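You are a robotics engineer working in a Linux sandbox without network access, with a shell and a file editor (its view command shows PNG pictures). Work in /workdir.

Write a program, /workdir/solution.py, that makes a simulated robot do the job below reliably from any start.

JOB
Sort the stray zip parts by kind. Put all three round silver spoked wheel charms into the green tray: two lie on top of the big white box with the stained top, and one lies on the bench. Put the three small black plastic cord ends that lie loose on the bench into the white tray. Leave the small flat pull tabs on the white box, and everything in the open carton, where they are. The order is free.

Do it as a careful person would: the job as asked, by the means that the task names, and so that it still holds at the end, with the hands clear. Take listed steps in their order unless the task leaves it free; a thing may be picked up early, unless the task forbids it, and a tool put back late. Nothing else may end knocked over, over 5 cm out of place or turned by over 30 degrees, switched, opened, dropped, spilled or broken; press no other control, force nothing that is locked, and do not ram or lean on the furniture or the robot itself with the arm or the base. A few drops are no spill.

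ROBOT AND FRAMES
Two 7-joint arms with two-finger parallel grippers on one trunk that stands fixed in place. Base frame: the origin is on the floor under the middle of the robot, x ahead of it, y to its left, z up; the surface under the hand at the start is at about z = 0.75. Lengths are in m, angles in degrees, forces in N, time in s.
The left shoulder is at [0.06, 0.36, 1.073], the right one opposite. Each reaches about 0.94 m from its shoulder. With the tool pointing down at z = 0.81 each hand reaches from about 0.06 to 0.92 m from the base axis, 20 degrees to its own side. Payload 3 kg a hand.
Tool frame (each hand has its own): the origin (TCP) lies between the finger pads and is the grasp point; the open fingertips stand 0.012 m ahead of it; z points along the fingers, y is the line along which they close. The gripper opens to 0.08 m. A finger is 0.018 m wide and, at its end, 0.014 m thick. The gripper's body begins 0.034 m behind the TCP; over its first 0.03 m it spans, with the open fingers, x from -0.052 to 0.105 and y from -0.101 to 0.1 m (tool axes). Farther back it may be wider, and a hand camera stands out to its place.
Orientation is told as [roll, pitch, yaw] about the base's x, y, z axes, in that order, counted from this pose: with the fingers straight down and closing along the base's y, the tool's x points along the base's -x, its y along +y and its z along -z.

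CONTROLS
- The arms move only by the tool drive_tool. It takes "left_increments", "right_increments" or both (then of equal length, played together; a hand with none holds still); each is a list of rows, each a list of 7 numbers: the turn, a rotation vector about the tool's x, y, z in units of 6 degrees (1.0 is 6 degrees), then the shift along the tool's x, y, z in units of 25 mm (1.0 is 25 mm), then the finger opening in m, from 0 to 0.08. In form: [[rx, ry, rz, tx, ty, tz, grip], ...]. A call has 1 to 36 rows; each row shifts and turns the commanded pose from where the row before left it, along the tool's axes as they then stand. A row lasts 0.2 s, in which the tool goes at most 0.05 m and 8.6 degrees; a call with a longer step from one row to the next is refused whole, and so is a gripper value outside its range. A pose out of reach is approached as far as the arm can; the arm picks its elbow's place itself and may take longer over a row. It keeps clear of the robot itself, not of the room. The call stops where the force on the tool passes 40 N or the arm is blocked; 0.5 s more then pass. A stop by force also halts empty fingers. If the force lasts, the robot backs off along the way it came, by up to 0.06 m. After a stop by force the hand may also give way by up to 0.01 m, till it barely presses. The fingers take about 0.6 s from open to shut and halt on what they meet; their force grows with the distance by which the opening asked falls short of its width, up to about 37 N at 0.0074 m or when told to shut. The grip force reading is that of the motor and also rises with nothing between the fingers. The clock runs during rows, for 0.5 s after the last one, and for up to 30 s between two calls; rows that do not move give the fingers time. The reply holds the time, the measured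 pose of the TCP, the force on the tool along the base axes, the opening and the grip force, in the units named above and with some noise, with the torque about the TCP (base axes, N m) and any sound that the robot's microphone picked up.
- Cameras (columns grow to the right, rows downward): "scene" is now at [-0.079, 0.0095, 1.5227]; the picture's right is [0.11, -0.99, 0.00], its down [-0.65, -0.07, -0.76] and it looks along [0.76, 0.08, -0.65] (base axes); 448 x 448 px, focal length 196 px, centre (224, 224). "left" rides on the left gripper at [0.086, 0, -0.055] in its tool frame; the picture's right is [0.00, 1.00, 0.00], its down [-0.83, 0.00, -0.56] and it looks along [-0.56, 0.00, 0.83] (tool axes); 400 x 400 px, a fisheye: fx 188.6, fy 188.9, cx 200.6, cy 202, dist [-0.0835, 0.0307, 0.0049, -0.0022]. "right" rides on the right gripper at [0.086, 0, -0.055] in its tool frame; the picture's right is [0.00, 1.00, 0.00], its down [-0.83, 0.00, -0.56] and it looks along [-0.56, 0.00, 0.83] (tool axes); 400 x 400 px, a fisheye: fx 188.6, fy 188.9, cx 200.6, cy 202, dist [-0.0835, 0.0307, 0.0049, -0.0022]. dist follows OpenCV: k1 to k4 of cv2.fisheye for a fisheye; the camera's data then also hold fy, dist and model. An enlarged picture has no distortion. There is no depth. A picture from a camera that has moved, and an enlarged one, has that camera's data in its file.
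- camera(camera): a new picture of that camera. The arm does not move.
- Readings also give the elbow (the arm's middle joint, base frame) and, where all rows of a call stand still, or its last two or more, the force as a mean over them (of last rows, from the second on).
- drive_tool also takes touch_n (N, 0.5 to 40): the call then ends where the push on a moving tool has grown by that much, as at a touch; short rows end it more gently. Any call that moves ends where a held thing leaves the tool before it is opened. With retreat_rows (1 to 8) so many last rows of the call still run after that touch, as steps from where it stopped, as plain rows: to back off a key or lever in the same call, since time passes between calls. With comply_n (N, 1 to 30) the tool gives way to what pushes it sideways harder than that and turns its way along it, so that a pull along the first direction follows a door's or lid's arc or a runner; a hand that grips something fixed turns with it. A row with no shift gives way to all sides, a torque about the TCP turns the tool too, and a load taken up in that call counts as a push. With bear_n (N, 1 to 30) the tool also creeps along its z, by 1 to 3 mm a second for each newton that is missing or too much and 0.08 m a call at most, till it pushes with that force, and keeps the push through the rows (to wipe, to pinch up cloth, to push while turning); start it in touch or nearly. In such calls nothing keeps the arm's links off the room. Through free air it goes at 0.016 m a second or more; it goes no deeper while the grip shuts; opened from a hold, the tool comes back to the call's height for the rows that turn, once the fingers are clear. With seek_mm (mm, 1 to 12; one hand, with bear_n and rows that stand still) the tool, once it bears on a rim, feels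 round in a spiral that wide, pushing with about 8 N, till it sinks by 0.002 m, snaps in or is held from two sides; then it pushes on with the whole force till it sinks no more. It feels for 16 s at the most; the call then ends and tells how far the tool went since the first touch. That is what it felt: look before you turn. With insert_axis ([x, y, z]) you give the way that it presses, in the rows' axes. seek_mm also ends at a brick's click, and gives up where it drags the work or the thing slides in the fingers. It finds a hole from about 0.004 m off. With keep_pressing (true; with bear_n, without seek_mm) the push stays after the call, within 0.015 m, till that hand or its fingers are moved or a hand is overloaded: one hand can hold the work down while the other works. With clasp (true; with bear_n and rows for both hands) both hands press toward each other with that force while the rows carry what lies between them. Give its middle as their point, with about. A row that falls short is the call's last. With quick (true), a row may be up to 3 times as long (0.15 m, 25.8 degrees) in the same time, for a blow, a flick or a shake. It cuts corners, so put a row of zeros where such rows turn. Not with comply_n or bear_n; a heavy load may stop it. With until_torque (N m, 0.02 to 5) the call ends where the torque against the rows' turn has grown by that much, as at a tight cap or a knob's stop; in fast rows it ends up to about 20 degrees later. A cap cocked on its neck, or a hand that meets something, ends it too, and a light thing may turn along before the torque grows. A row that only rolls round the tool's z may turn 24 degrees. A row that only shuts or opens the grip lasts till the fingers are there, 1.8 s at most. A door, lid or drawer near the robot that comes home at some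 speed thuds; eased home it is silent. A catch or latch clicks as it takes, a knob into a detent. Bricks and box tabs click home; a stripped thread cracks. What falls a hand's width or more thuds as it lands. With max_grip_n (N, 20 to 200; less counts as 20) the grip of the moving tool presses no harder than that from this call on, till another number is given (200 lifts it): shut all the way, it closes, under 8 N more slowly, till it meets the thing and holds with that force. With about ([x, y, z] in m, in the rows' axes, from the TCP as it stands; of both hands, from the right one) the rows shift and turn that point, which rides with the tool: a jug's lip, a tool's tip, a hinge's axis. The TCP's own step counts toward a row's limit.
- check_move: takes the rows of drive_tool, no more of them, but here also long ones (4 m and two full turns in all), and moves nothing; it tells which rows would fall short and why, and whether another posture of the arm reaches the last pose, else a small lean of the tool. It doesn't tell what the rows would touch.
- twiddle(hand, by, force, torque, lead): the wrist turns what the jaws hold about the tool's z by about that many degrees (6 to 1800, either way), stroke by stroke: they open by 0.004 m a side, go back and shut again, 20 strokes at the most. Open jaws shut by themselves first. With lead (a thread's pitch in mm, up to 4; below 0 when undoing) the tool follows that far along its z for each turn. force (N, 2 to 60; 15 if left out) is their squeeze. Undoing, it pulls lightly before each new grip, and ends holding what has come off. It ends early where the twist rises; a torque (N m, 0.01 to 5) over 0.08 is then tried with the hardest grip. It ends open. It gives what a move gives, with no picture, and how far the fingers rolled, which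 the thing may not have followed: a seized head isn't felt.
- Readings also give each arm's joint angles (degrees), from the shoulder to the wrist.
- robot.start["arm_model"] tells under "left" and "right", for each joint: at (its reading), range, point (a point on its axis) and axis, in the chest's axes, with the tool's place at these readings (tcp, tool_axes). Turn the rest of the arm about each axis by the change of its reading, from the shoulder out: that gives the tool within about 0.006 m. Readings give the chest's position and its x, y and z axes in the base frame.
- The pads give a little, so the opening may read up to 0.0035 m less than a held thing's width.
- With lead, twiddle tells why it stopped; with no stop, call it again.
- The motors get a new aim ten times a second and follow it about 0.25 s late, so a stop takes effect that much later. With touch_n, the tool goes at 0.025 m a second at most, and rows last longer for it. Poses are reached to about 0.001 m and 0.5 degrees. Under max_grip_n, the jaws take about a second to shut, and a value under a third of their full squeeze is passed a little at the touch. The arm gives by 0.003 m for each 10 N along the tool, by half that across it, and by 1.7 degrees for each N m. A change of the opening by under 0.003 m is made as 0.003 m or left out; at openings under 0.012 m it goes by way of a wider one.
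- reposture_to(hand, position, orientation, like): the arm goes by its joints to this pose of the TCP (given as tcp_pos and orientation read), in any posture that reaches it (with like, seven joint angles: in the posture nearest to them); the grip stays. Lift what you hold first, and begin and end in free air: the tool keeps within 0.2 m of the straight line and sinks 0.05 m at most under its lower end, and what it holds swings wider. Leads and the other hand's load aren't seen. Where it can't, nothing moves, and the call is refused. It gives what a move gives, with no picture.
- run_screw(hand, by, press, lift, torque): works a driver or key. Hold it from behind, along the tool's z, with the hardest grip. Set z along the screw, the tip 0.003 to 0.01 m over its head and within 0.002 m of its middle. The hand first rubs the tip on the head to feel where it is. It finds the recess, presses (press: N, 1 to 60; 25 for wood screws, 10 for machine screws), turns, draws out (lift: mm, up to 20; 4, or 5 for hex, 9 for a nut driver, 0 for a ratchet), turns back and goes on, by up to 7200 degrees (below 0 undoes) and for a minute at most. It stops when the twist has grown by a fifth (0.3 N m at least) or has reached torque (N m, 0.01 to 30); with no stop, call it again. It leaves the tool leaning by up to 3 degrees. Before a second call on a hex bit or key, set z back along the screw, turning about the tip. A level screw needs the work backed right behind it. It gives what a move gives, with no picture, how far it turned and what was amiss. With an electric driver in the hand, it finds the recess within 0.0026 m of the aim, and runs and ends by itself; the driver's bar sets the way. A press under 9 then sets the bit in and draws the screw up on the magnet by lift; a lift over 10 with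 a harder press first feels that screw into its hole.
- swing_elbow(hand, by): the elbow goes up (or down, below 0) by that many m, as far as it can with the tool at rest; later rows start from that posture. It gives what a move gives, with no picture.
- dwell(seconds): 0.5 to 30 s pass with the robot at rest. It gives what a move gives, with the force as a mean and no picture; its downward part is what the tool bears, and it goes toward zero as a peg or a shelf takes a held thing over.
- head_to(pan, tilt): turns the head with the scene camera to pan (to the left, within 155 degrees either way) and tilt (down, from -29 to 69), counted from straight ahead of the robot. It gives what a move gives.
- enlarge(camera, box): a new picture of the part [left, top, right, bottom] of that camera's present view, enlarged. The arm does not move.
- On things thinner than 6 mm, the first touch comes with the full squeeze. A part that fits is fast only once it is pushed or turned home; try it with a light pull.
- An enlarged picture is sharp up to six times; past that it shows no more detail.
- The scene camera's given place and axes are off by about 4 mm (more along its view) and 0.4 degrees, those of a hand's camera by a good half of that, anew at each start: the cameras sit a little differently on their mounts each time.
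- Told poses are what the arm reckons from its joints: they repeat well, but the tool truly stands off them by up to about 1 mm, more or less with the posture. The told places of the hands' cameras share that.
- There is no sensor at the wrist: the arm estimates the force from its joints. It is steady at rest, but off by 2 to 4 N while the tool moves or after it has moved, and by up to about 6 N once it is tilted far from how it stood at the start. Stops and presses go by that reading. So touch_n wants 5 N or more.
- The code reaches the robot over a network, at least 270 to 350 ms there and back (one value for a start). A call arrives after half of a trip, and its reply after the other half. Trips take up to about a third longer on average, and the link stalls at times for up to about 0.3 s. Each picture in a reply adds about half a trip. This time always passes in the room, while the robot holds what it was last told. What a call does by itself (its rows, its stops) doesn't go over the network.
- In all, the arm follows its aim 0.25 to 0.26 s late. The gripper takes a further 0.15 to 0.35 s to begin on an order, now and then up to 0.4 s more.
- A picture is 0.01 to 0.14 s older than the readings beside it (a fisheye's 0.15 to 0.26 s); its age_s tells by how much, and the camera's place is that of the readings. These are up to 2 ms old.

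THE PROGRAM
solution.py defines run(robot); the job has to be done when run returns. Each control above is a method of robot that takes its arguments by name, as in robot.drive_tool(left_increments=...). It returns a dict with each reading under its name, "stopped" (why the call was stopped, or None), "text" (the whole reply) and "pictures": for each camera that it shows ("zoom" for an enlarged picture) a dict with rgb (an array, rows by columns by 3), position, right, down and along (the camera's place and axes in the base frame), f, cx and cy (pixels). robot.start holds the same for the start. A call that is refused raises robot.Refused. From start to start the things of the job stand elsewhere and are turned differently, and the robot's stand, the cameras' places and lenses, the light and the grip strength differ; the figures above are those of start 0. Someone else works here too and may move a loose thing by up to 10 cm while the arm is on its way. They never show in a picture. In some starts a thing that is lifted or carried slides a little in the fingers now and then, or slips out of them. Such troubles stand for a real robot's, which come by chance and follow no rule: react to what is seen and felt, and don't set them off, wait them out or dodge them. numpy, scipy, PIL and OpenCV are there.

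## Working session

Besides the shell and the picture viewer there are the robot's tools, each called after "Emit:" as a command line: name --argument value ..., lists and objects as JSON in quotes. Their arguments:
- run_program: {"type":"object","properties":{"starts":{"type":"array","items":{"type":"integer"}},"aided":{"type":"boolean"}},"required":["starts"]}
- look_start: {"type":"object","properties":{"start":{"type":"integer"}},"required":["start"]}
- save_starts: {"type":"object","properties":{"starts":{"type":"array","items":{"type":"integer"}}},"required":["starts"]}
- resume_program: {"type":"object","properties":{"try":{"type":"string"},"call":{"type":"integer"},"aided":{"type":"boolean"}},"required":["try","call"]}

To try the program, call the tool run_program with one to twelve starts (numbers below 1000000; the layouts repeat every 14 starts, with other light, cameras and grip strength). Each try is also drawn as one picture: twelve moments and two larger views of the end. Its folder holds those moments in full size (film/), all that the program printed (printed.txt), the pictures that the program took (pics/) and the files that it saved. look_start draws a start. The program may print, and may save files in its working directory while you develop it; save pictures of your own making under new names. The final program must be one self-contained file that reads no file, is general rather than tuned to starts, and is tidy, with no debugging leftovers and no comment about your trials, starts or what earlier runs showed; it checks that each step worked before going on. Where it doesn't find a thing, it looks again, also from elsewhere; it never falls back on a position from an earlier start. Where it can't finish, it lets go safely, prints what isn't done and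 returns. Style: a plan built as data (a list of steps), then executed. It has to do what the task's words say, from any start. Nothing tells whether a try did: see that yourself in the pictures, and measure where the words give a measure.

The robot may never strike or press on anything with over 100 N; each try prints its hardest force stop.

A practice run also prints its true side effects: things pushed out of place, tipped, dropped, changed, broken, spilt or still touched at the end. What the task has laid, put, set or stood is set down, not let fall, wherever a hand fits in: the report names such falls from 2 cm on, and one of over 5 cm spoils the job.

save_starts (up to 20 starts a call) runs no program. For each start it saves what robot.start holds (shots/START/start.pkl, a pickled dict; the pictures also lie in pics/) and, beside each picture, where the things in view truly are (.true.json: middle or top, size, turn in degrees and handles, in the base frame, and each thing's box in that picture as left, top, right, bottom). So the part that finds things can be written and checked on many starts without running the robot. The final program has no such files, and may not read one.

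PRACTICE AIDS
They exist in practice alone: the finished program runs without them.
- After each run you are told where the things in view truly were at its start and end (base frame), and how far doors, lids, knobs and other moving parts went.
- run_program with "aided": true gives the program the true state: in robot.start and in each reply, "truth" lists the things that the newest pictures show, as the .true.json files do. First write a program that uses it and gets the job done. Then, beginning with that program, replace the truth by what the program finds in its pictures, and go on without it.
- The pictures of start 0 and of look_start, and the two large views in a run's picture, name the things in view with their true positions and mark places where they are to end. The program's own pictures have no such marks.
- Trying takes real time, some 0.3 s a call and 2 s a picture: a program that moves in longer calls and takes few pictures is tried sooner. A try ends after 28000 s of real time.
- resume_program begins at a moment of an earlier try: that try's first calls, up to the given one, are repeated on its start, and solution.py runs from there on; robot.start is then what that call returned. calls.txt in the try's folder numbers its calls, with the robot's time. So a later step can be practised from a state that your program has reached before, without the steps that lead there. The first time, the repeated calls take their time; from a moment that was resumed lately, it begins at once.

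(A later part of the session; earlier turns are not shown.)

```bash
cd /workdir && cat src/a_things.py src/b_see.py src/c_scene.py
```

```text
"""Sorts stray zip parts: wheel charms into the green tray, cord ends into the white tray.

The head camera surveys the bench, a plan is built from what it shows, and every step of the plan
looks again with the hand's camera before it acts. A step that goes wrong leads to a new survey and
a new plan. Lengths are in m and angles in degrees, in the base frame.
"""
from dataclasses import dataclass, field, replace

import cv2
import numpy as np
from scipy import ndimage
from scipy.spatial.transform import Rotation

# ---------------------------------------------------------------------------------------- things

CHARM, CORD_END, TAB = "wheel charm", "cord end", "pull tab"
GREEN_TRAY, WHITE_TRAY, BOX, CARTON, TUB = "green tray", "white tray", "white box", "carton", "tub"

GOALS = {CHARM: GREEN_TRAY, CORD_END: WHITE_TRAY}
PARTS_OF_A_KIND = 3

SHAPES = {  # length, width, height, corner radius
    CHARM: (0.033, 0.033, 0.004, 0.0165),
    CORD_END: (0.021, 0.009, 0.009, 0.003),
    TAB: (0.028, 0.011, 0.002, 0.002),
    GREEN_TRAY: (0.115, 0.090, 0.026, 0.012),
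    WHITE_TRAY: (0.115, 0.090, 0.026, 0.012),
    BOX: (0.237, 0.300, 0.090, 0.002),
    CARTON: (0.360, 0.280, 0.143, 0.002),
    TUB: (0.190, 0.340, 0.055, 0.010),  # with its open lid
}
TRAYS = (GREEN_TRAY, WHITE_TRAY)
TRAY_WALL, TRAY_FLOOR = 0.003, 0.004
BENCH = 0.75
BOX_TOP = BENCH + SHAPES[BOX][2]


class Trouble(Exception):
    """A step did not work out; the bench has to be looked at anew."""


def heading(angle):
    """Unit vectors in the plane for angles in degrees."""
    angle = np.radians(angle)
    return np.stack([np.cos(angle), np.sin(angle)], axis=-1)


def bearing(vector):
    """Angles in degrees of vectors in the plane."""
    return np.degrees(np.arctan2(vector[..., 1], vector[..., 0]))


def length(vector):
    return np.linalg.norm(vector, axis=-1)


def wrap(angle, period=360):
    return (angle + period / 2) % period - period / 2


def grid(*axes):
    """All combinations of the axes' values, as one flat array for each axis."""
    return [values.ravel() for values in np.meshgrid(*axes, indexing="ij")]


@dataclass(eq=False)
class Thing:
    """An upright prism with rounded corners that stands at height `foot`."""
    kind: str
    xy: np.ndarray
    yaw: float = 0.0
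    foot: float = BENCH
    score: float = 1.0

    @property
    def top(self):
        return self.foot + SHAPES[self.kind][2]

    @property
    def axes(self):
        return heading(np.array([self.yaw, self.yaw + 90]))

    def outline_distance(self, xy):
        """Distance of points from the outline as seen from above, negative inside."""
        long, wide, _, corner = SHAPES[self.kind]
        along, across = np.moveaxis(np.abs((xy - self.xy) @ self.axes.T), -1, 0)
        return corner_distance(along - long / 2 + corner, across - wide / 2 + corner) - corner

    def distance(self, points):
        """Distance of sets of points from the solid; a set within a tray is measured against its wall."""
        beside = self.outline_distance(points[..., :2])
        if self.kind in TRAYS:
            beside = np.where(beside.mean(-1, keepdims=True) < 0, -TRAY_WALL - beside, beside)
        return corner_distance(beside, points[..., 2] - self.top)

    def contains(self, xy):
        return bool(self.outline_distance(xy) < 0)


def corner_distance(a, b):
    """Signed distance from the quarter plane a < 0, b < 0."""
    return np.hypot(np.maximum(a, 0), np.maximum(b, 0)) + np.minimum(np.maximum(a, b), 0)


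# ---------------------------------------------------------------------------------------- seeing

MATCH_NEEDED = {CHARM: 0.45, CORD_END: 0.5, TAB: 0.55, GREEN_TRAY: 0.55, WHITE_TRAY: 0.55, BOX: 0.4}
CAMERA_ON_HAND = np.array([0.086, 0.0, -0.055])
FINGERTIP = 0.012  # how far the fingertips stand ahead of the TCP
FINGER_HALF_WIDTH, FINGER_THICKNESS, FINGER_FLARE, WIDEST = 0.009, 0.014, 0.4, 0.08


def project(picture, points):
    """Pixel columns and rows of points, and whether the picture shows them."""
    ray = points - picture["position"]
    x, y, z = (ray @ picture[axis] for axis in ("right", "down", "along"))
    if picture.get("model") == "fisheye":
        off_axis = np.hypot(x, y) + 1e-9
        angle = np.arctan2(off_axis, z)
        scale = angle * np.polyval([*picture["dist"][::-1], 1], angle ** 2) / off_axis
        shown = angle < np.radians(60)
    else:
        scale = 1 / np.maximum(z, 1e-3)
        shown = z > 0
    col = picture["cx"] + picture["f"] * x * scale - 0.5
    row = picture["cy"] + picture.get("fy", picture["f"]) * y * scale - 0.5
    rows, cols = picture["rgb"].shape[:2]
    shown &= (col > 2) & (col < cols - 3) & (row > 2) & (row < rows - 3)
    if "hand" in picture:
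        shown &= ~behind_hand(ray, *picture["hand"])
    return col, row, shown


def behind_hand(ray, tool_axes, opening, holding):
    """Whether the gripper, or a part in it, blocks these rays of its own camera."""
    x, y, z = np.moveaxis(ray @ tool_axes, -1, 0)
    to_fingers = (CAMERA_ON_HAND[0] - FINGER_HALF_WIDTH) / np.maximum(-x, 1e-6)
    ahead, aside = CAMERA_ON_HAND[2] + z * to_fingers, np.abs(y) * to_fingers
    fingers = (ahead < FINGERTIP + 0.004) & (aside < opening / 2 + 0.03)
    part = holding & (ahead < FINGERTIP + 0.025) & (aside < opening / 2 + 0.005)
    return fingers | part | (ahead < -0.02)


class TopView:
    """Pictures redrawn as from straight above, true to scale for things at height z."""

    def __init__(self, pictures, area, z, cell=0.001):
        self.low, self.cell = np.asarray(area[0], float), cell
        x, y = np.meshgrid(*(np.arange(low, high, cell) for low, high in zip(*area)))
        self.xy = np.dstack([x, y])
        points = np.dstack([x, y, np.full_like(x, z)])
        self.rgb = np.zeros(points.shape, np.float32)
        self.shown = np.zeros(x.shape, bool)
        for picture in pictures:
            col, row, shown = project(picture, points)
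            blur = 0.4 * cell * picture["f"] / length(points.mean((0, 1)) - picture["position"])
            rgb = cv2.GaussianBlur(picture["rgb"].astype(np.float32), (0, 0), max(blur, 0.3))
            drawn = cv2.remap(rgb, col.astype(np.float32), row.astype(np.float32), cv2.INTER_CUBIC,
                              borderMode=cv2.BORDER_REPLICATE)
            self.rgb[~self.shown] = drawn[~self.shown].clip(0, 255)
            self.shown |= shown

    def offsets(self, radius):
        """The cells' places in a square filter kernel of that radius."""
        steps = np.arange(-int(radius / self.cell) - 1, int(radius / self.cell) + 2) * self.cell
        return np.dstack(np.meshgrid(steps, steps))

    def colour(self):
        """The colours as shares of the colour of the brighter surfaces in view, which are white."""
        seen = self.rgb[self.shown] if self.shown.any() else self.rgb.reshape(-1, 3)
        level = seen.sum(-1)
        return self.rgb / (np.median(seen[level >= np.median(level)], axis=0) + 1)

    def edges(self):
        """Edges as complex numbers: twice their normal's angle, and a size that saturates at 1."""
        smooth = cv2.GaussianBlur(np.log(self.rgb + 20), (0, 0), 0.8)
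        down, right = np.gradient(smooth, axis=(0, 1))
        slope = ((right + 1j * down) ** 2).mean(-1)
        inside = ndimage.binary_erosion(self.shown, iterations=2)
        noise = np.median(np.abs(slope[inside])) if inside.any() else 1
        slope = ndimage.gaussian_filter(slope * inside, 0.8)
        return slope / (np.abs(slope) + 4 * noise + 1e-4)

    def outline_match(self, edges, kind, yaw):
        """For every cell, how well the edges agree with the outline of such a thing lying there."""
        offsets = self.offsets(np.hypot(*SHAPES[kind][:2]) / 2 + 3 * self.cell)
        inset = 0.75 * TRAY_WALL if kind in TRAYS else 0
        distance = Thing(kind, np.zeros(2), yaw).outline_distance(offsets) + inset
        down, right = np.gradient(distance)
        weight = np.exp(-0.5 * (distance / self.cell) ** 2)
        weight /= weight.sum()
        normal = np.exp(2j * np.arctan2(down, right))
        match = correlate(edges.real, weight * normal.real) + correlate(edges.imag, weight * normal.imag)
        return match if self.shown.all() else match / np.maximum(correlate(self.shown, weight), 0.8)

    def peaks(self, score, least, apart):
        """Cells (row, column) of the score's peaks, the highest first."""
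        tops = (score > least) & (score == ndimage.maximum_filter(score, int(2 * apart / self.cell) + 1))
        return sorted(zip(*np.nonzero(tops)), key=lambda cell: -score[cell])


def correlate(image, kernel):
    return cv2.filter2D(image.astype(np.float32), -1, kernel.astype(np.float32),
                        borderType=cv2.BORDER_CONSTANT)


def around(xy, radius):
    return xy - radius, xy + radius


def surface_match(view, kind):
    """For every cell, how much of what lies round it has the colour of such a tray or box."""
    red, green, blue = np.moveaxis(view.colour(), -1, 0)
    coloured = green > 1.12 * np.maximum(red, blue)
    if kind != GREEN_TRAY:
        coloured = ~coloured & (np.minimum(red, green) > 0.3)
    disc = length(view.offsets(0.45 * min(SHAPES[kind][:2]))) < 0.45 * min(SHAPES[kind][:2])
    return correlate(coloured & view.shown, disc) / np.maximum(correlate(view.shown, disc), 0.3 * disc.sum())


def best_outline(pictures, kind, area, yaws, cell, allowed):
    """The place and turn at which the top of a box, or the rim of a tray, fits best."""
    view = TopView(pictures, area, BENCH + SHAPES[kind][2], cell)
    edges = view.edges()
    possible = allowed(view.xy) * np.clip(surface_match(view, kind) / 0.6, 0, 1)
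    best = Thing(kind, view.xy[0, 0], score=0.0)
    for yaw in yaws:
        score = possible * view.outline_match(edges, kind, yaw)
        place = np.unravel_index(score.argmax(), score.shape)
        if score[place] > best.score:
            best = Thing(kind, view.xy[place], float(yaw), BENCH, float(score[place]))
    return best


def refit(pictures, thing, leeway):
    """A tray or box, fitted finely close to where it is believed to be."""
    area = around(thing.xy, np.hypot(*SHAPES[thing.kind][:2]) / 2 + leeway + 0.01)
    cell, turns = (0.001, np.arange(-4, 5)) if thing.kind in TRAYS else (0.002, np.arange(-2, 2.1, 0.5))
    return best_outline(pictures, thing.kind, area, thing.yaw + turns, cell,
                        lambda xy: length(xy - thing.xy) < leeway)


def find_container(pictures, kind, area, others=()):
    """The tray or box of that kind in the area, clear of the other things, or None."""
    def free(xy):
        gaps = [other.outline_distance(xy) > 0.03 for other in others]
        return np.all(gaps, axis=0) if gaps else np.ones(xy.shape[:2], bool)

    cell, step = (0.0025, 6) if kind in TRAYS else (0.005, 3)
    rough = best_outline(pictures, kind, area, np.arange(-90, 90, step), cell, free)
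    found = refit(pictures, rough, 0.008)
    return found if found.score > MATCH_NEEDED[kind] else None


def largest_patch(view, coloured, box):
    """The cells of the largest coloured patch, along and across the box's axes, or None."""
    labels, count = ndimage.label(ndimage.binary_opening(view.shown & coloured, iterations=2))
    if count == 0:
        return None
    return ((view.xy[labels == 1 + np.bincount(labels.ravel())[1:].argmax()] - box.xy) @ box.axes.T).T


def find_carton(pictures, box):
    """The blue carton against a side of the box, placed by the top of its front, which leans out; or None."""
    view = TopView(pictures, (box.xy - [0.4, 0.45], box.xy + [-0.05, 0.45]), BENCH + SHAPES[CARTON][2], 0.003)
    red, _, blue = np.moveaxis(view.colour(), -1, 0)
    front = largest_patch(view, blue > 1.35 * red + 0.03, box)
    if front is None:
        return None
    place = [np.percentile(front[0], 97) + SHAPES[CARTON][0] / 2,
             np.sign(np.median(front[1])) * (SHAPES[BOX][1] + SHAPES[CARTON][1]) / 2]
    return Thing(CARTON, box.xy + place @ box.axes, box.yaw)


def find_tub(pictures, box, carton):
    """The clear tub on the other side of the box, told by the tan rolls in it, or None."""
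    side = np.sign((box.xy - carton.xy) @ box.axes[1])
    view = TopView(pictures, around(box.xy + [-0.13, 0.36 * side] @ box.axes, 0.14), BENCH + 0.01, 0.002)
    red, _, blue = np.moveaxis(view.colour(), -1, 0)
    rolls = largest_patch(view, ndimage.binary_closing(blue < 0.8 * red, iterations=4), box)
    if rolls is None:
        return None
    corner = np.percentile(rolls * [[1], [side]], 1, axis=1) - [0.04, 0.028]
    return Thing(TUB, box.xy + (corner + np.array(SHAPES[TUB][:2]) / 2) * [1, side] @ box.axes, box.yaw)


def find_charms(pictures, area, foot):
    """Wheels: a round rim about eight spokes."""
    view = TopView(pictures, area, foot + SHAPES[CHARM][2])
    offsets = view.offsets(0.014)
    ring = np.exp(-0.5 * ((length(offsets) - 0.0085) / 0.002) ** 2)
    ring /= ring.sum()
    grey = np.log(view.rgb.mean(-1) + 20)
    detail = grey - cv2.GaussianBlur(grey, (0, 0), 3)
    wave = ring * np.exp(8j * np.radians(bearing(offsets)))
    spokes = np.hypot(correlate(detail, wave.real), correlate(detail, wave.imag))
    spokes /= np.sqrt(np.maximum(correlate(detail ** 2, ring), 0) / 2 + 1e-4)
    rim = ndimage.maximum_filter(view.outline_match(view.edges(), CHARM, 0), 3)
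    score = np.sqrt(spokes * np.maximum(rim, 0)) * (correlate(view.shown, ring) > 0.9)
    found = []
    for cell in view.peaks(score, MATCH_NEEDED[CHARM], 0.014):
        near = (length(view.xy - view.xy[cell]) < 0.0035) * np.maximum(spokes - 0.6 * spokes[cell], 0)
        found.append(Thing(CHARM, np.tensordot(near, view.xy, 2) / near.sum(), 0.0, foot, float(score[cell])))
    return found


def find_cord_ends(pictures, area, foot):
    """Small black oblongs, wider than the joints of the tiles, with a lighter surface round them."""
    view = TopView(pictures, area, foot + SHAPES[CORD_END][2] / 2)
    colour = cv2.GaussianBlur(view.colour().astype(np.float32), (0, 0), 0.8)
    level = colour.max(-1)
    ground = cv2.medianBlur((level * 128).clip(0, 255).astype(np.uint8), 41) / 128
    dark = (level < 0.55 * ground) & (level - colour.min(-1) < 0.06 + 0.2 * level)
    dark = ndimage.binary_opening(ndimage.binary_fill_holes(dark), length(view.offsets(0.003)) < 0.0032)
    labels, _ = ndimage.label(dark)
    found = []
    for label, cells in enumerate(ndimage.find_objects(labels), 1):
        cells = tuple(slice(max(part.start - 10, 0), part.stop + 10) for part in cells)
        blob = labels[cells] == label
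        away = ndimage.distance_transform_edt(~blob) * view.cell
        border = (away > 0.003) & (away < 0.008)
        if blob.sum() * view.cell ** 2 < 7e-5 or not view.shown[cells][away < 0.003].all():
            continue
        xy = view.xy[cells][blob]
        spread, axes = np.linalg.eigh(np.cov(xy.T))
        wide, long = np.sqrt(13 * spread)
        darkness = 1 - np.median(level[cells][blob]) / (np.percentile(level[cells][border], 30) + 1e-6)
        if 0.006 < wide < 0.018 and 0.014 < long < 0.03 and darkness > MATCH_NEEDED[CORD_END]:
            found.append(Thing(CORD_END, xy.mean(0), float(bearing(axes[:, 1])), foot, float(darkness)))
    return sorted(found, key=lambda thing: -thing.score)


def find_tabs(pictures, area):
    """Flat oblongs on top of the box."""
    view = TopView(pictures, area, BOX_TOP + SHAPES[TAB][2])
    edges, yaws = view.edges(), np.arange(0, 180, 10)
    scores = np.array([view.outline_match(edges, TAB, yaw) for yaw in yaws])
    score, turn = scores.max(0), scores.argmax(0)
    return [Thing(TAB, view.xy[cell], float(yaws[turn[cell]]), BOX_TOP, float(score[cell]))
            for cell in view.peaks(score, MATCH_NEEDED[TAB], 0.009)]


@dataclass
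class Scene:
    """Where the things are believed to be."""
    box: Thing
    carton: Thing
    trays: dict
    tub: Thing = None
    parts: list = field(default_factory=list)
    tabs: list = field(default_factory=list)
    misses: list = field(default_factory=list)  # poses at which a pinch has failed

    def things(self, without=()):
        every = [self.box, self.carton, *self.trays.values(), self.tub, *self.parts, *self.tabs]
        return [thing for thing in every if thing and thing not in without]

    def in_its_tray(self, part):
        return part.foot < BOX_TOP and self.trays[GOALS[part.kind]].contains(part.xy)

    def strays(self):
        return [part for part in self.parts if not self.in_its_tray(part)]

    def count(self, kind):
        return sum(part.kind == kind for part in self.parts)

    def hidden(self, xy, eye):
        """Whether the box or the carton stands on this spot of the bench, or between it and the eye."""
        line = np.linspace([*xy, BENCH + 0.004], eye, 200)
        return any(solid.distance(line).min() < 0.002 for solid in (self.box, self.carton))

    def move_box(self, box):
        """Takes over a better place for the box, and shifts what lies on it or stands beside it."""
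        for thing in self.things(without=[self.box, *self.trays.values(),
                                          *(part for part in self.parts if part.foot < BOX_TOP)]):
            thing.xy = box.xy + (thing.xy - self.box.xy) @ self.box.axes.T @ box.axes
            thing.yaw += box.yaw - self.box.yaw
        self.box = box

    def find_on_box(self, pictures):
        """The charms on the box; the tabs beside them are noted."""
        area = around(self.box.xy, 0.18)
        charms = [charm for charm in find_charms(pictures, area, BOX_TOP) if self.box.contains(charm.xy)]
        tabs = [tab for tab in find_tabs(pictures, area) if self.box.outline_distance(tab.xy) < -0.01]
        tabs += [old for old in self.tabs if all(length(old.xy - tab.xy) > 0.01 for tab in tabs)]
        self.tabs = [tab for tab in tabs if all(length(tab.xy - charm.xy) > 0.021 for charm in charms)]
        return charms

    def find_on_bench(self, pictures, area):
        """The charms and cord ends on the bench and in the trays."""
        eye = pictures[0]["position"]
        charms = find_charms(pictures, area, BENCH)
        cord_ends = [cord_end for cord_end in find_cord_ends(pictures, area, BENCH)
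                     if all(length(cord_end.xy - charm.xy) > 0.014 for charm in charms)]
        parts = [part for part in charms + cord_ends if not self.hidden(part.xy, eye)]
        for part in parts:
            if any(tray.contains(part.xy) for tray in self.trays.values()):
                part.xy = part.xy + (eye[:2] - part.xy) * TRAY_FLOOR / (eye[2] - part.top)
                part.foot += TRAY_FLOOR
        return parts

    def follow(self, found):
        """Matches found parts with known ones, adds the new ones, and returns the parts seen."""
        seen = []
        for reach in (0.025, 0.13):
            pairs = [(length(new.xy - old.xy), i, old) for i, new in enumerate(found) for old in self.parts
                     if new.kind == old.kind and (new.foot == BOX_TOP) == (old.foot == BOX_TOP)]
            taken = set()
            for gap, i, old in sorted(pairs, key=lambda pair: pair[0]):
                if gap < reach and i not in taken and old not in seen:
                    old.xy, old.yaw, old.foot = found[i].xy, found[i].yaw, found[i].foot
                    seen.append(old)
                    taken.add(i)
            found = [new for i, new in enumerate(found) if i not in taken]
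        for new in sorted(found, key=lambda part: -part.score):
            if self.count(new.kind) < PARTS_OF_A_KIND:
                self.parts.append(new)
                seen.append(new)
        return seen
```

```bash
cd /workdir && cat src/d_plan.py
```

```text
# ---------------------------------------------------------------------------------------- poses
# A pose is [x, y, z, yaw, tilt]. The jaws always close along a level line, square to the heading
# `yaw`. The fingers lean toward that heading by `tilt`; the hand's camera rides on the other side.

SIDES = {"left": 1, "right": -1}
SHOULDERS = {hand: np.array([0.06, 0.36 * side, 1.073]) for hand, side in SIDES.items()}
UPPER_ARM, FOREARM, FOREARM_KINK = 0.3266, 0.3928, 12.1
WRIST_BEHIND, WRIST_ASIDE, WRIST_RADIUS = 0.2068, 0.088, 0.056
STRETCH = UPPER_ARM + FOREARM - 0.003
WRIST_TURNS = (-192, 97)  # what the last joint may do, within its range
WRIST_BEND_LEAST = -22
MOST_TILT = 46
UP = np.array([0, 0, 1.0, 0, 0])
SAFE_GAP = 0.022
BEYOND_VIEW = 0.058  # how far the fingers stand beyond the spot that their camera sees best

HAND_POINTS = np.array(
    [[x, y, z] for x in (-0.02, 0.02) for y in np.linspace(-0.098, 0.098, 15) for z in (-0.037, -0.09)]
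    + [[x, y, z] for x in (0.067, 0.086, 0.105) for y in (-0.02, 0, 0.02) for z in (-0.036, -0.075)])


def tool_axes(poses):
    """Matrices whose columns are the tool's x, y and z."""
    (cos, sin), (upright, lean) = (np.moveaxis(heading(poses[..., i]), -1, 0) for i in (3, 4))
    rows = [[-upright * cos, -sin, lean * cos], [-upright * sin, cos, lean * sin], [-lean, 0 * cos, -upright]]
    return np.moveaxis(np.array(rows), (0, 1), (-2, -1))


def placed(poses, points):
    """Points of the tool frame in the base frame, for each pose."""
    return poses[..., None, :3] + points @ np.swapaxes(tool_axes(poses), -1, -2)


def backed_off(pose, distance):
    return pose - distance * np.r_[tool_axes(pose)[:, 2], 0, 0]


def finger_points(opening):
    """Points on both fingers, which thicken toward the hand."""
    x, outward, back, side = grid([-1, 0, 1], [0, 0.5, 1], [0, 0.011, 0.022, 0.033, 0.044], [-1, 1])
    y = side * (opening / 2 + outward * (FINGER_THICKNESS + FINGER_FLARE * np.minimum(back, 0.033)))
    return np.column_stack([x * FINGER_HALF_WIDTH, y, FINGERTIP - back])


def arm_shape(hand, poses):
    """The distance from shoulder to wrist, the wrist's bend, and centres of balls that cover the wrist."""
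    along = tool_axes(poses)[..., 2]
    last_joint = poses[..., :3] - WRIST_BEHIND * along
    aside = np.cross(along, np.cross(SHOULDERS[hand] - last_joint, along))
    aside /= length(aside)[..., None]
    wrist = last_joint + WRIST_ASIDE * aside
    stretch = length(SHOULDERS[hand] - wrist)
    back = (SHOULDERS[hand] - wrist) / stretch[..., None]
    at_wrist = np.arccos(np.clip((stretch ** 2 + FOREARM ** 2 - UPPER_ARM ** 2) / (2 * stretch * FOREARM), -1, 1))
    outward = -(along[..., :2] * back[..., :2]).sum(-1) / length(back[..., :2])
    bend = 90 - FOREARM_KINK - np.degrees(np.arcsin(back[..., 2]) + at_wrist + np.arcsin(outward))
    balls = [wrist + sideways * np.cross(along, aside) + up_arm * back
             for sideways in (-0.06, 0, 0.06) for up_arm in (0, 0.08)]
    return stretch, bend, np.stack([*balls, last_joint, last_joint + 0.07 * along], axis=-2)


def in_reach(hand, poses):
    stretch, bend, _ = arm_shape(hand, poses)
    return (stretch < STRETCH) & (bend > WRIST_BEND_LEAST)


def clearance(points, things):
    """For each set of points, its least distance from the things, as far as that is under 0.1 m."""
    gap = np.full(points.shape[:-2], 0.1)
    if points.size:
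        low, high = points.reshape(-1, 3).min(0), points.reshape(-1, 3).max(0)
        for thing in things:
            if thing.top > low[2] - 0.1 and thing.outline_distance((low + high)[:2] / 2) < length(high - low) / 2 + 0.1:
                gap = np.minimum(gap, thing.distance(points).min(-1))
    return gap


def body_clearance(hand, poses, scene):
    """The least distance of the gripper's body, its camera and the wrist from the things and the bench."""
    points = placed(poses, HAND_POINTS)
    return np.min([clearance(points, scene.things()), points[..., 2].min(-1) - BENCH,
                   clearance(arm_shape(hand, poses)[2], [scene.box, scene.carton]) - WRIST_RADIUS], axis=0)


def shortfall(gap, wanted):
    """0 where the gap is as wide as wanted, 1 where it is nil, and rising steeply in an overlap."""
    return np.maximum(1 - gap / wanted, 0) ** 2


def wrist_yaws(hand, xy, step=6):
    """The yaws that the wrist can take at this place."""
    return bearing(xy - SHOULDERS[hand][:2]) + SIDES[hand] * np.arange(*WRIST_TURNS, step)


def standing_on(xy, z, yaws, tilts, ahead=0.0, aside=0.0):
    """Poses with the fingertips' lowest edge at height z, and the spot xy `ahead` of and `aside` from its middle."""
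    upright, lean = heading(np.abs(tilts)).T
    forward = np.where(tilts < 0, -1, 1) * (FINGERTIP * lean - FINGER_HALF_WIDTH * upright + ahead)
    at = xy - forward[:, None] * heading(yaws) - (aside + 0 * yaws)[:, None] * heading(yaws + 90)
    return np.column_stack([at, z + FINGERTIP * upright + FINGER_HALF_WIDTH * lean, yaws, tilts])


@dataclass
class Move:
    """A pose at which to work, with the jaws' opening and the cost of working there."""
    pose: np.ndarray
    opening: float
    cost: float
    shift: np.ndarray = None


@dataclass
class Load:
    """A part between the fingers, with its outline in the tool frame."""
    part: Thing
    points: np.ndarray
    tilt: float
    width: float


def load_of(part, pose, width):
    long, wide = SHAPES[part.kind][:2]
    outline = part.xy + heading(np.arange(0, 360, 30)) * [long / 2, wide / 2] @ part.axes
    points = np.array([[*xy, z] for xy in outline for z in (part.foot, part.top)])
    return Load(part, (points - pose[:3]) @ tool_axes(pose), pose[4], width)


def cheapest(poses, costs, opening):
    """The cheapest of the poses as a Move, or None if all costs are infinite."""
    if not np.isfinite(costs).any():
        return None
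    return Move(poses[costs.argmin()], opening, float(costs.min()))


def best_of(moves):
    return min((move for move in moves if move), key=lambda move: move.cost, default=None)


def pinches(part, yaws):
    """Ways to pinch a part: the opening, the part's offset from the pads' middle, and a cost for each yaw."""
    long, wide = SHAPES[part.kind][:2]
    askew = np.abs(wrap(yaws - part.yaw, 180))
    if part.kind == CHARM:
        return [(long + 0.016, 0.0, 0 * askew), (long + 0.009, 0.0, 0 * askew + 3)]
    across = np.where(askew < 36, (askew / 10) ** 2, np.inf)
    lengthwise = np.where(askew > 80, ((90 - askew) / 5) ** 2 + 8, np.inf)
    return [(opening, offset, costs + abs(offset) / 0.002) for offset in (0.0, -0.007, 0.007)
            for opening, costs in ((wide + 0.018, across), (wide + 0.011, across + 3), (long + 0.012, lengthwise))]


def plan_grasp(scene, hand, part, yaw_now):
    """The best pose from which this hand can pinch the part where it lies, or None."""
    yaws, tilts = grid(wrist_yaws(hand, part.xy), np.arange(-MOST_TILT, MOST_TILT + 1, 2))
    slope, waist = np.tan(np.radians(np.abs(tilts))) + 1e-6, SHAPES[part.kind][2] / 2
    pad_middle = (np.minimum(waist / slope, 2 * FINGER_HALF_WIDTH) - waist * slope) / 2
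    loose = [other for other in scene.parts + scene.tabs if other is not part]
    walls = [scene.carton] if part.foot == BOX_TOP else scene.things(without=[part, *loose])
    failed = sum(4 * np.exp(-(wrap(yaws - miss[3], 180) / 25) ** 2)
                 for miss in scene.misses if length(miss[:2] - part.xy) < 0.02)
    best = None
    for opening, offset, costs in pinches(part, yaws):
        poses = standing_on(part.xy, part.foot, yaws, tilts, pad_middle + offset)
        costs = costs + failed + np.abs(tilts) / 8 + np.abs(yaws - yaw_now) / 200
        usable = in_reach(hand, poses) & (costs < (best.cost if best else np.inf))
        poses, fingers = poses[usable], placed(poses[usable], finger_points(opening))
        body = body_clearance(hand, poses, scene)
        gap = np.minimum(clearance(fingers, loose), clearance(fingers, walls) - 0.003)
        costs = costs[usable] + 10 * shortfall(body, 0.025) + 10 * shortfall(gap, 0.01)
        best = best_of([best, cheapest(poses, np.where((body > 0.01) & (gap > -0.002), costs, np.inf), opening)])
    return best


def awkwardness(scene, hand, xy):
    """How far spots on the box lie out toward the end of the hand's reach, and in toward the carton."""
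    far = length(xy - SHOULDERS[hand][:2]) - 0.86
    return np.maximum(far, 0) + np.maximum(0.125 - scene.carton.outline_distance(xy), 0)


def useful_shifts(scene, hand, charm):
    """Shifts that keep a charm on the box and make it easier to pinch, and what each of them gains."""
    ways, spans = grid(np.arange(0, 360, 5), np.arange(0.02, 0.085, 0.01))
    shifts = spans[:, None] * heading(ways)
    tracks = charm.xy + shifts[:, None] * np.linspace(0, 1, 13)[:, None]
    gaps = np.min([thing.outline_distance(tracks) for thing in scene.things(without=[charm, scene.box])], axis=0)
    grazing = shortfall(gaps - SHAPES[CHARM][0] / 2, 0.005)
    gains = (awkwardness(scene, hand, charm.xy) - awkwardness(scene, hand, tracks[:, -1]) - 0.1 * spans
             - 0.015 * (grazing.max(1) - grazing[:, 0]))
    useful = (gains > 0.004) & (scene.box.outline_distance(tracks[:, -1]) < -0.018)
    return shifts[useful], gains[useful]


def plan_slide(scene, hand, charm, yaw_now):
    """A way to press one fingertip on a charm on the box and slide it to where it is easier to pinch, or None."""
    def crowding(poses):
        body = body_clearance(hand, poses, scene)
        tips = clearance(placed(poses, finger_points(WIDEST)), scene.things(without=[charm, scene.box]))
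        return np.where(in_reach(hand, poses) & (body > 0.004) & (tips > 0.001), 15 * shortfall(body, 0.025), np.inf)

    sides = heading(np.arange(0, 360, 10))
    easy_side = sides[awkwardness(scene, hand, charm.xy + 0.01 * sides).argmin()]
    yaws, tilts, fingers, leads = grid(wrist_yaws(hand, charm.xy, 3), np.r_[-52:-9, 10:41], [-1, 1],
                                       [0.006, 0.013, 0.016])  # how far from the charm's middle the finger presses
    starts = standing_on(charm.xy + leads[:, None] * easy_side, charm.top, yaws, tilts,
                         aside=fingers * (WIDEST + FINGER_THICKNESS) / 2)
    costs = np.abs(tilts) / 8 + np.abs(yaws - yaw_now) / 200 + (leads / 0.012) ** 8
    usable = in_reach(hand, starts)
    if not usable.any():
        return None
    starts, costs = starts[usable], costs[usable] + crowding(starts[usable])
    shifts, gains = useful_shifts(scene, hand, charm)
    ranks = np.unique(np.geomspace(1, max(np.isfinite(costs).sum(), 1), 50).astype(int))  # mostly the cheaper ones
    start, shift = grid(costs.argsort()[ranks - 1], np.arange(len(shifts)))
    tracks = starts[start, None] + np.pad(shifts[shift], ((0, 0), (0, 3)))[:, None] * np.array([[0.5], [1]])
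    costs = costs[start] + crowding(tracks).max(1) / 2 - gains[shift] / 0.005
    move = cheapest(starts[start], costs, WIDEST)
    return move and replace(move, shift=shifts[shift[costs.argmin()]])


def plan_release(scene, hand, load, tray, yaw_now):
    """The best pose at which to let go of the load in the tray or, without a tray, on free bench."""
    if tray:
        along, across = grid([-0.031, -0.015, 0, 0.015, 0.031], [-0.018, -0.009, 0, 0.009, 0.018])
        spots, floor = tray.xy + np.column_stack([along, across]) @ tray.axes, BENCH + TRAY_FLOOR
        spot_costs = np.abs(across) / 0.018 - 6 * (along / 0.031) ** 2
        yaws = wrist_yaws(hand, tray.xy)
        yaws = np.unique(np.round(yaws - wrap(yaws - tray.yaw, 15), 3))[1:-1]
    else:
        spots, floor = np.column_stack(grid(np.arange(0.44, 0.63, 0.06), np.arange(-0.12, 0.13, 0.06))), BENCH
        spot_costs = np.array([np.inf if any(tray.outline_distance(spot) < 0.04 for tray in scene.trays.values())
                               else length(spot - spots.mean(0)) / 0.05 for spot in spots])
        yaws = wrist_yaws(hand, spots.mean(0), 18)[1:-1]
    spot, yaws, tilts = grid(np.arange(len(spots)), yaws, np.arange(-36, 37, 6))
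    poses = np.column_stack([np.zeros((len(spot), 3)), yaws, tilts])
    held, fingers = placed(poses, load.points), placed(poses, finger_points(load.width))
    poses[:, :2] = spots[spot] - held.mean(1)[:, :2]
    poses[:, 2] = floor - np.minimum(held[..., 2].min(1), fingers[..., 2].min(1))
    usable = in_reach(hand, poses) & (np.abs(tilts - load.tilt) <= 45)
    poses, spot = poses[usable], spot[usable]
    held, fingers = placed(poses, load.points), placed(poses, finger_points(load.width))
    walls = clearance(np.concatenate([held, fingers], axis=1), scene.things(without=scene.parts))
    for part in scene.parts:
        spot_costs = spot_costs + np.maximum(0.034 - length(spots - part.xy), 0) / 0.003
    body = body_clearance(hand, poses, scene)
    costs = (spot_costs[spot] + np.abs(poses[:, 4] - load.tilt) / 15 + np.abs(poses[:, 3] - yaw_now) / 100
             + np.maximum(-arm_shape(hand, poses)[1], 0) / 6 + 10 * shortfall(body, 0.02) + 6 * shortfall(walls, 0.008)
             + shortfall(clearance(fingers, scene.parts), 0.006))
    return cheapest(poses, np.where((body > 0.008) & (walls > 0.001), costs, np.inf), load.width)


def whole_clearance(scene, hand, poses, opening, load):
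    """The least distance of the hand, with its fingers and its load, from the things."""
    points = np.vstack([finger_points(opening), load.points]) if load else finger_points(opening)
    return np.minimum(body_clearance(hand, poses, scene), clearance(placed(poses, points), scene.things()))


def lift_needed(scene, hand, poses, opening, load, gap=SAFE_GAP):
    """By how much each pose has to be raised to keep that gap from everything."""
    lifts = np.arange(0, 0.26, 0.01)
    gaps = whole_clearance(scene, hand, poses[..., None, :] + lifts[:, None] * UP, opening, load)
    return np.where(gaps < gap, lifts + 0.01, 0).max(-1)


def plan_view(scene, hand, xy, z, like, opening, load):
    """A pose at height z or a little more, turned much like another, from which the hand's camera sees a spot."""
    yaws, tilts, lifts = grid(wrist_yaws(hand, xy), np.arange(-44, 21, 4), [0, 0.01, 0.02, 0.05])
    poses = np.column_stack([xy + BEYOND_VIEW * heading(yaws), z + lifts, yaws, tilts])
    poses = poses[in_reach(hand, poses)]
    costs = np.abs(poses[:, 4] - like[4]) / 8 + np.abs(poses[:, 3] - like[3]) / 60 + (poses[:, 2] - z) / 0.01
    clear = whole_clearance(scene, hand, poses, opening, load) > (0.012 if load else SAFE_GAP)
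    return cheapest(poses, np.where(clear, costs, np.inf), opening)


def steered(scene, route, load):
    """The route, bowed aside where it would take the load over the wrong tray or other open vessels."""
    shunned = scene.things(without=[scene.box, scene.trays[GOALS[load.part.kind]], *scene.parts, *scene.tabs])
    ahead, left = (route[-1] - route[0])[:2]
    bows = np.linspace(-0.4, 0.4, 9)
    routes = route + bows[:, None, None] * np.outer(np.sin(np.linspace(0, np.pi, len(route))), [-left, ahead, 0, 0, 0])
    gaps = np.min([thing.outline_distance(routes[..., :2]) for thing in shunned], axis=0).clip(0)
    return routes[(shortfall(gaps, 0.05).mean(1) + 0.3 * np.abs(bows)).argmin()]


def plan_route(scene, hand, start, goal, opening, load):
    """Poses from start to goal that keep in reach and over everything; a load is carried no higher than need be."""
    count = int(max(length((goal - start)[:3]) / 0.03, length((goal - start)[3:]) / 7.5)) + 2
    route = np.linspace(start, goal, count)
    if load:
        route[1:-1, 2] = min(start[2], goal[2])
        route = steered(scene, route, load)
    beyond = np.maximum(arm_shape(hand, route[1:-1])[0] - STRETCH + 0.015, 0)
    route[1:-1, :2] += beyond[:, None] * heading(bearing(SHOULDERS[hand][:2] - route[1:-1, :2]))
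    needed = route[:, 2] + lift_needed(scene, hand, route, opening, load)
    apart = np.abs(np.arange(count)[:, None] - np.arange(count))
    route[:, 2] = (needed - 0.025 * np.maximum(apart - 1, 0)).max(1)
    return [*route, goal]
```

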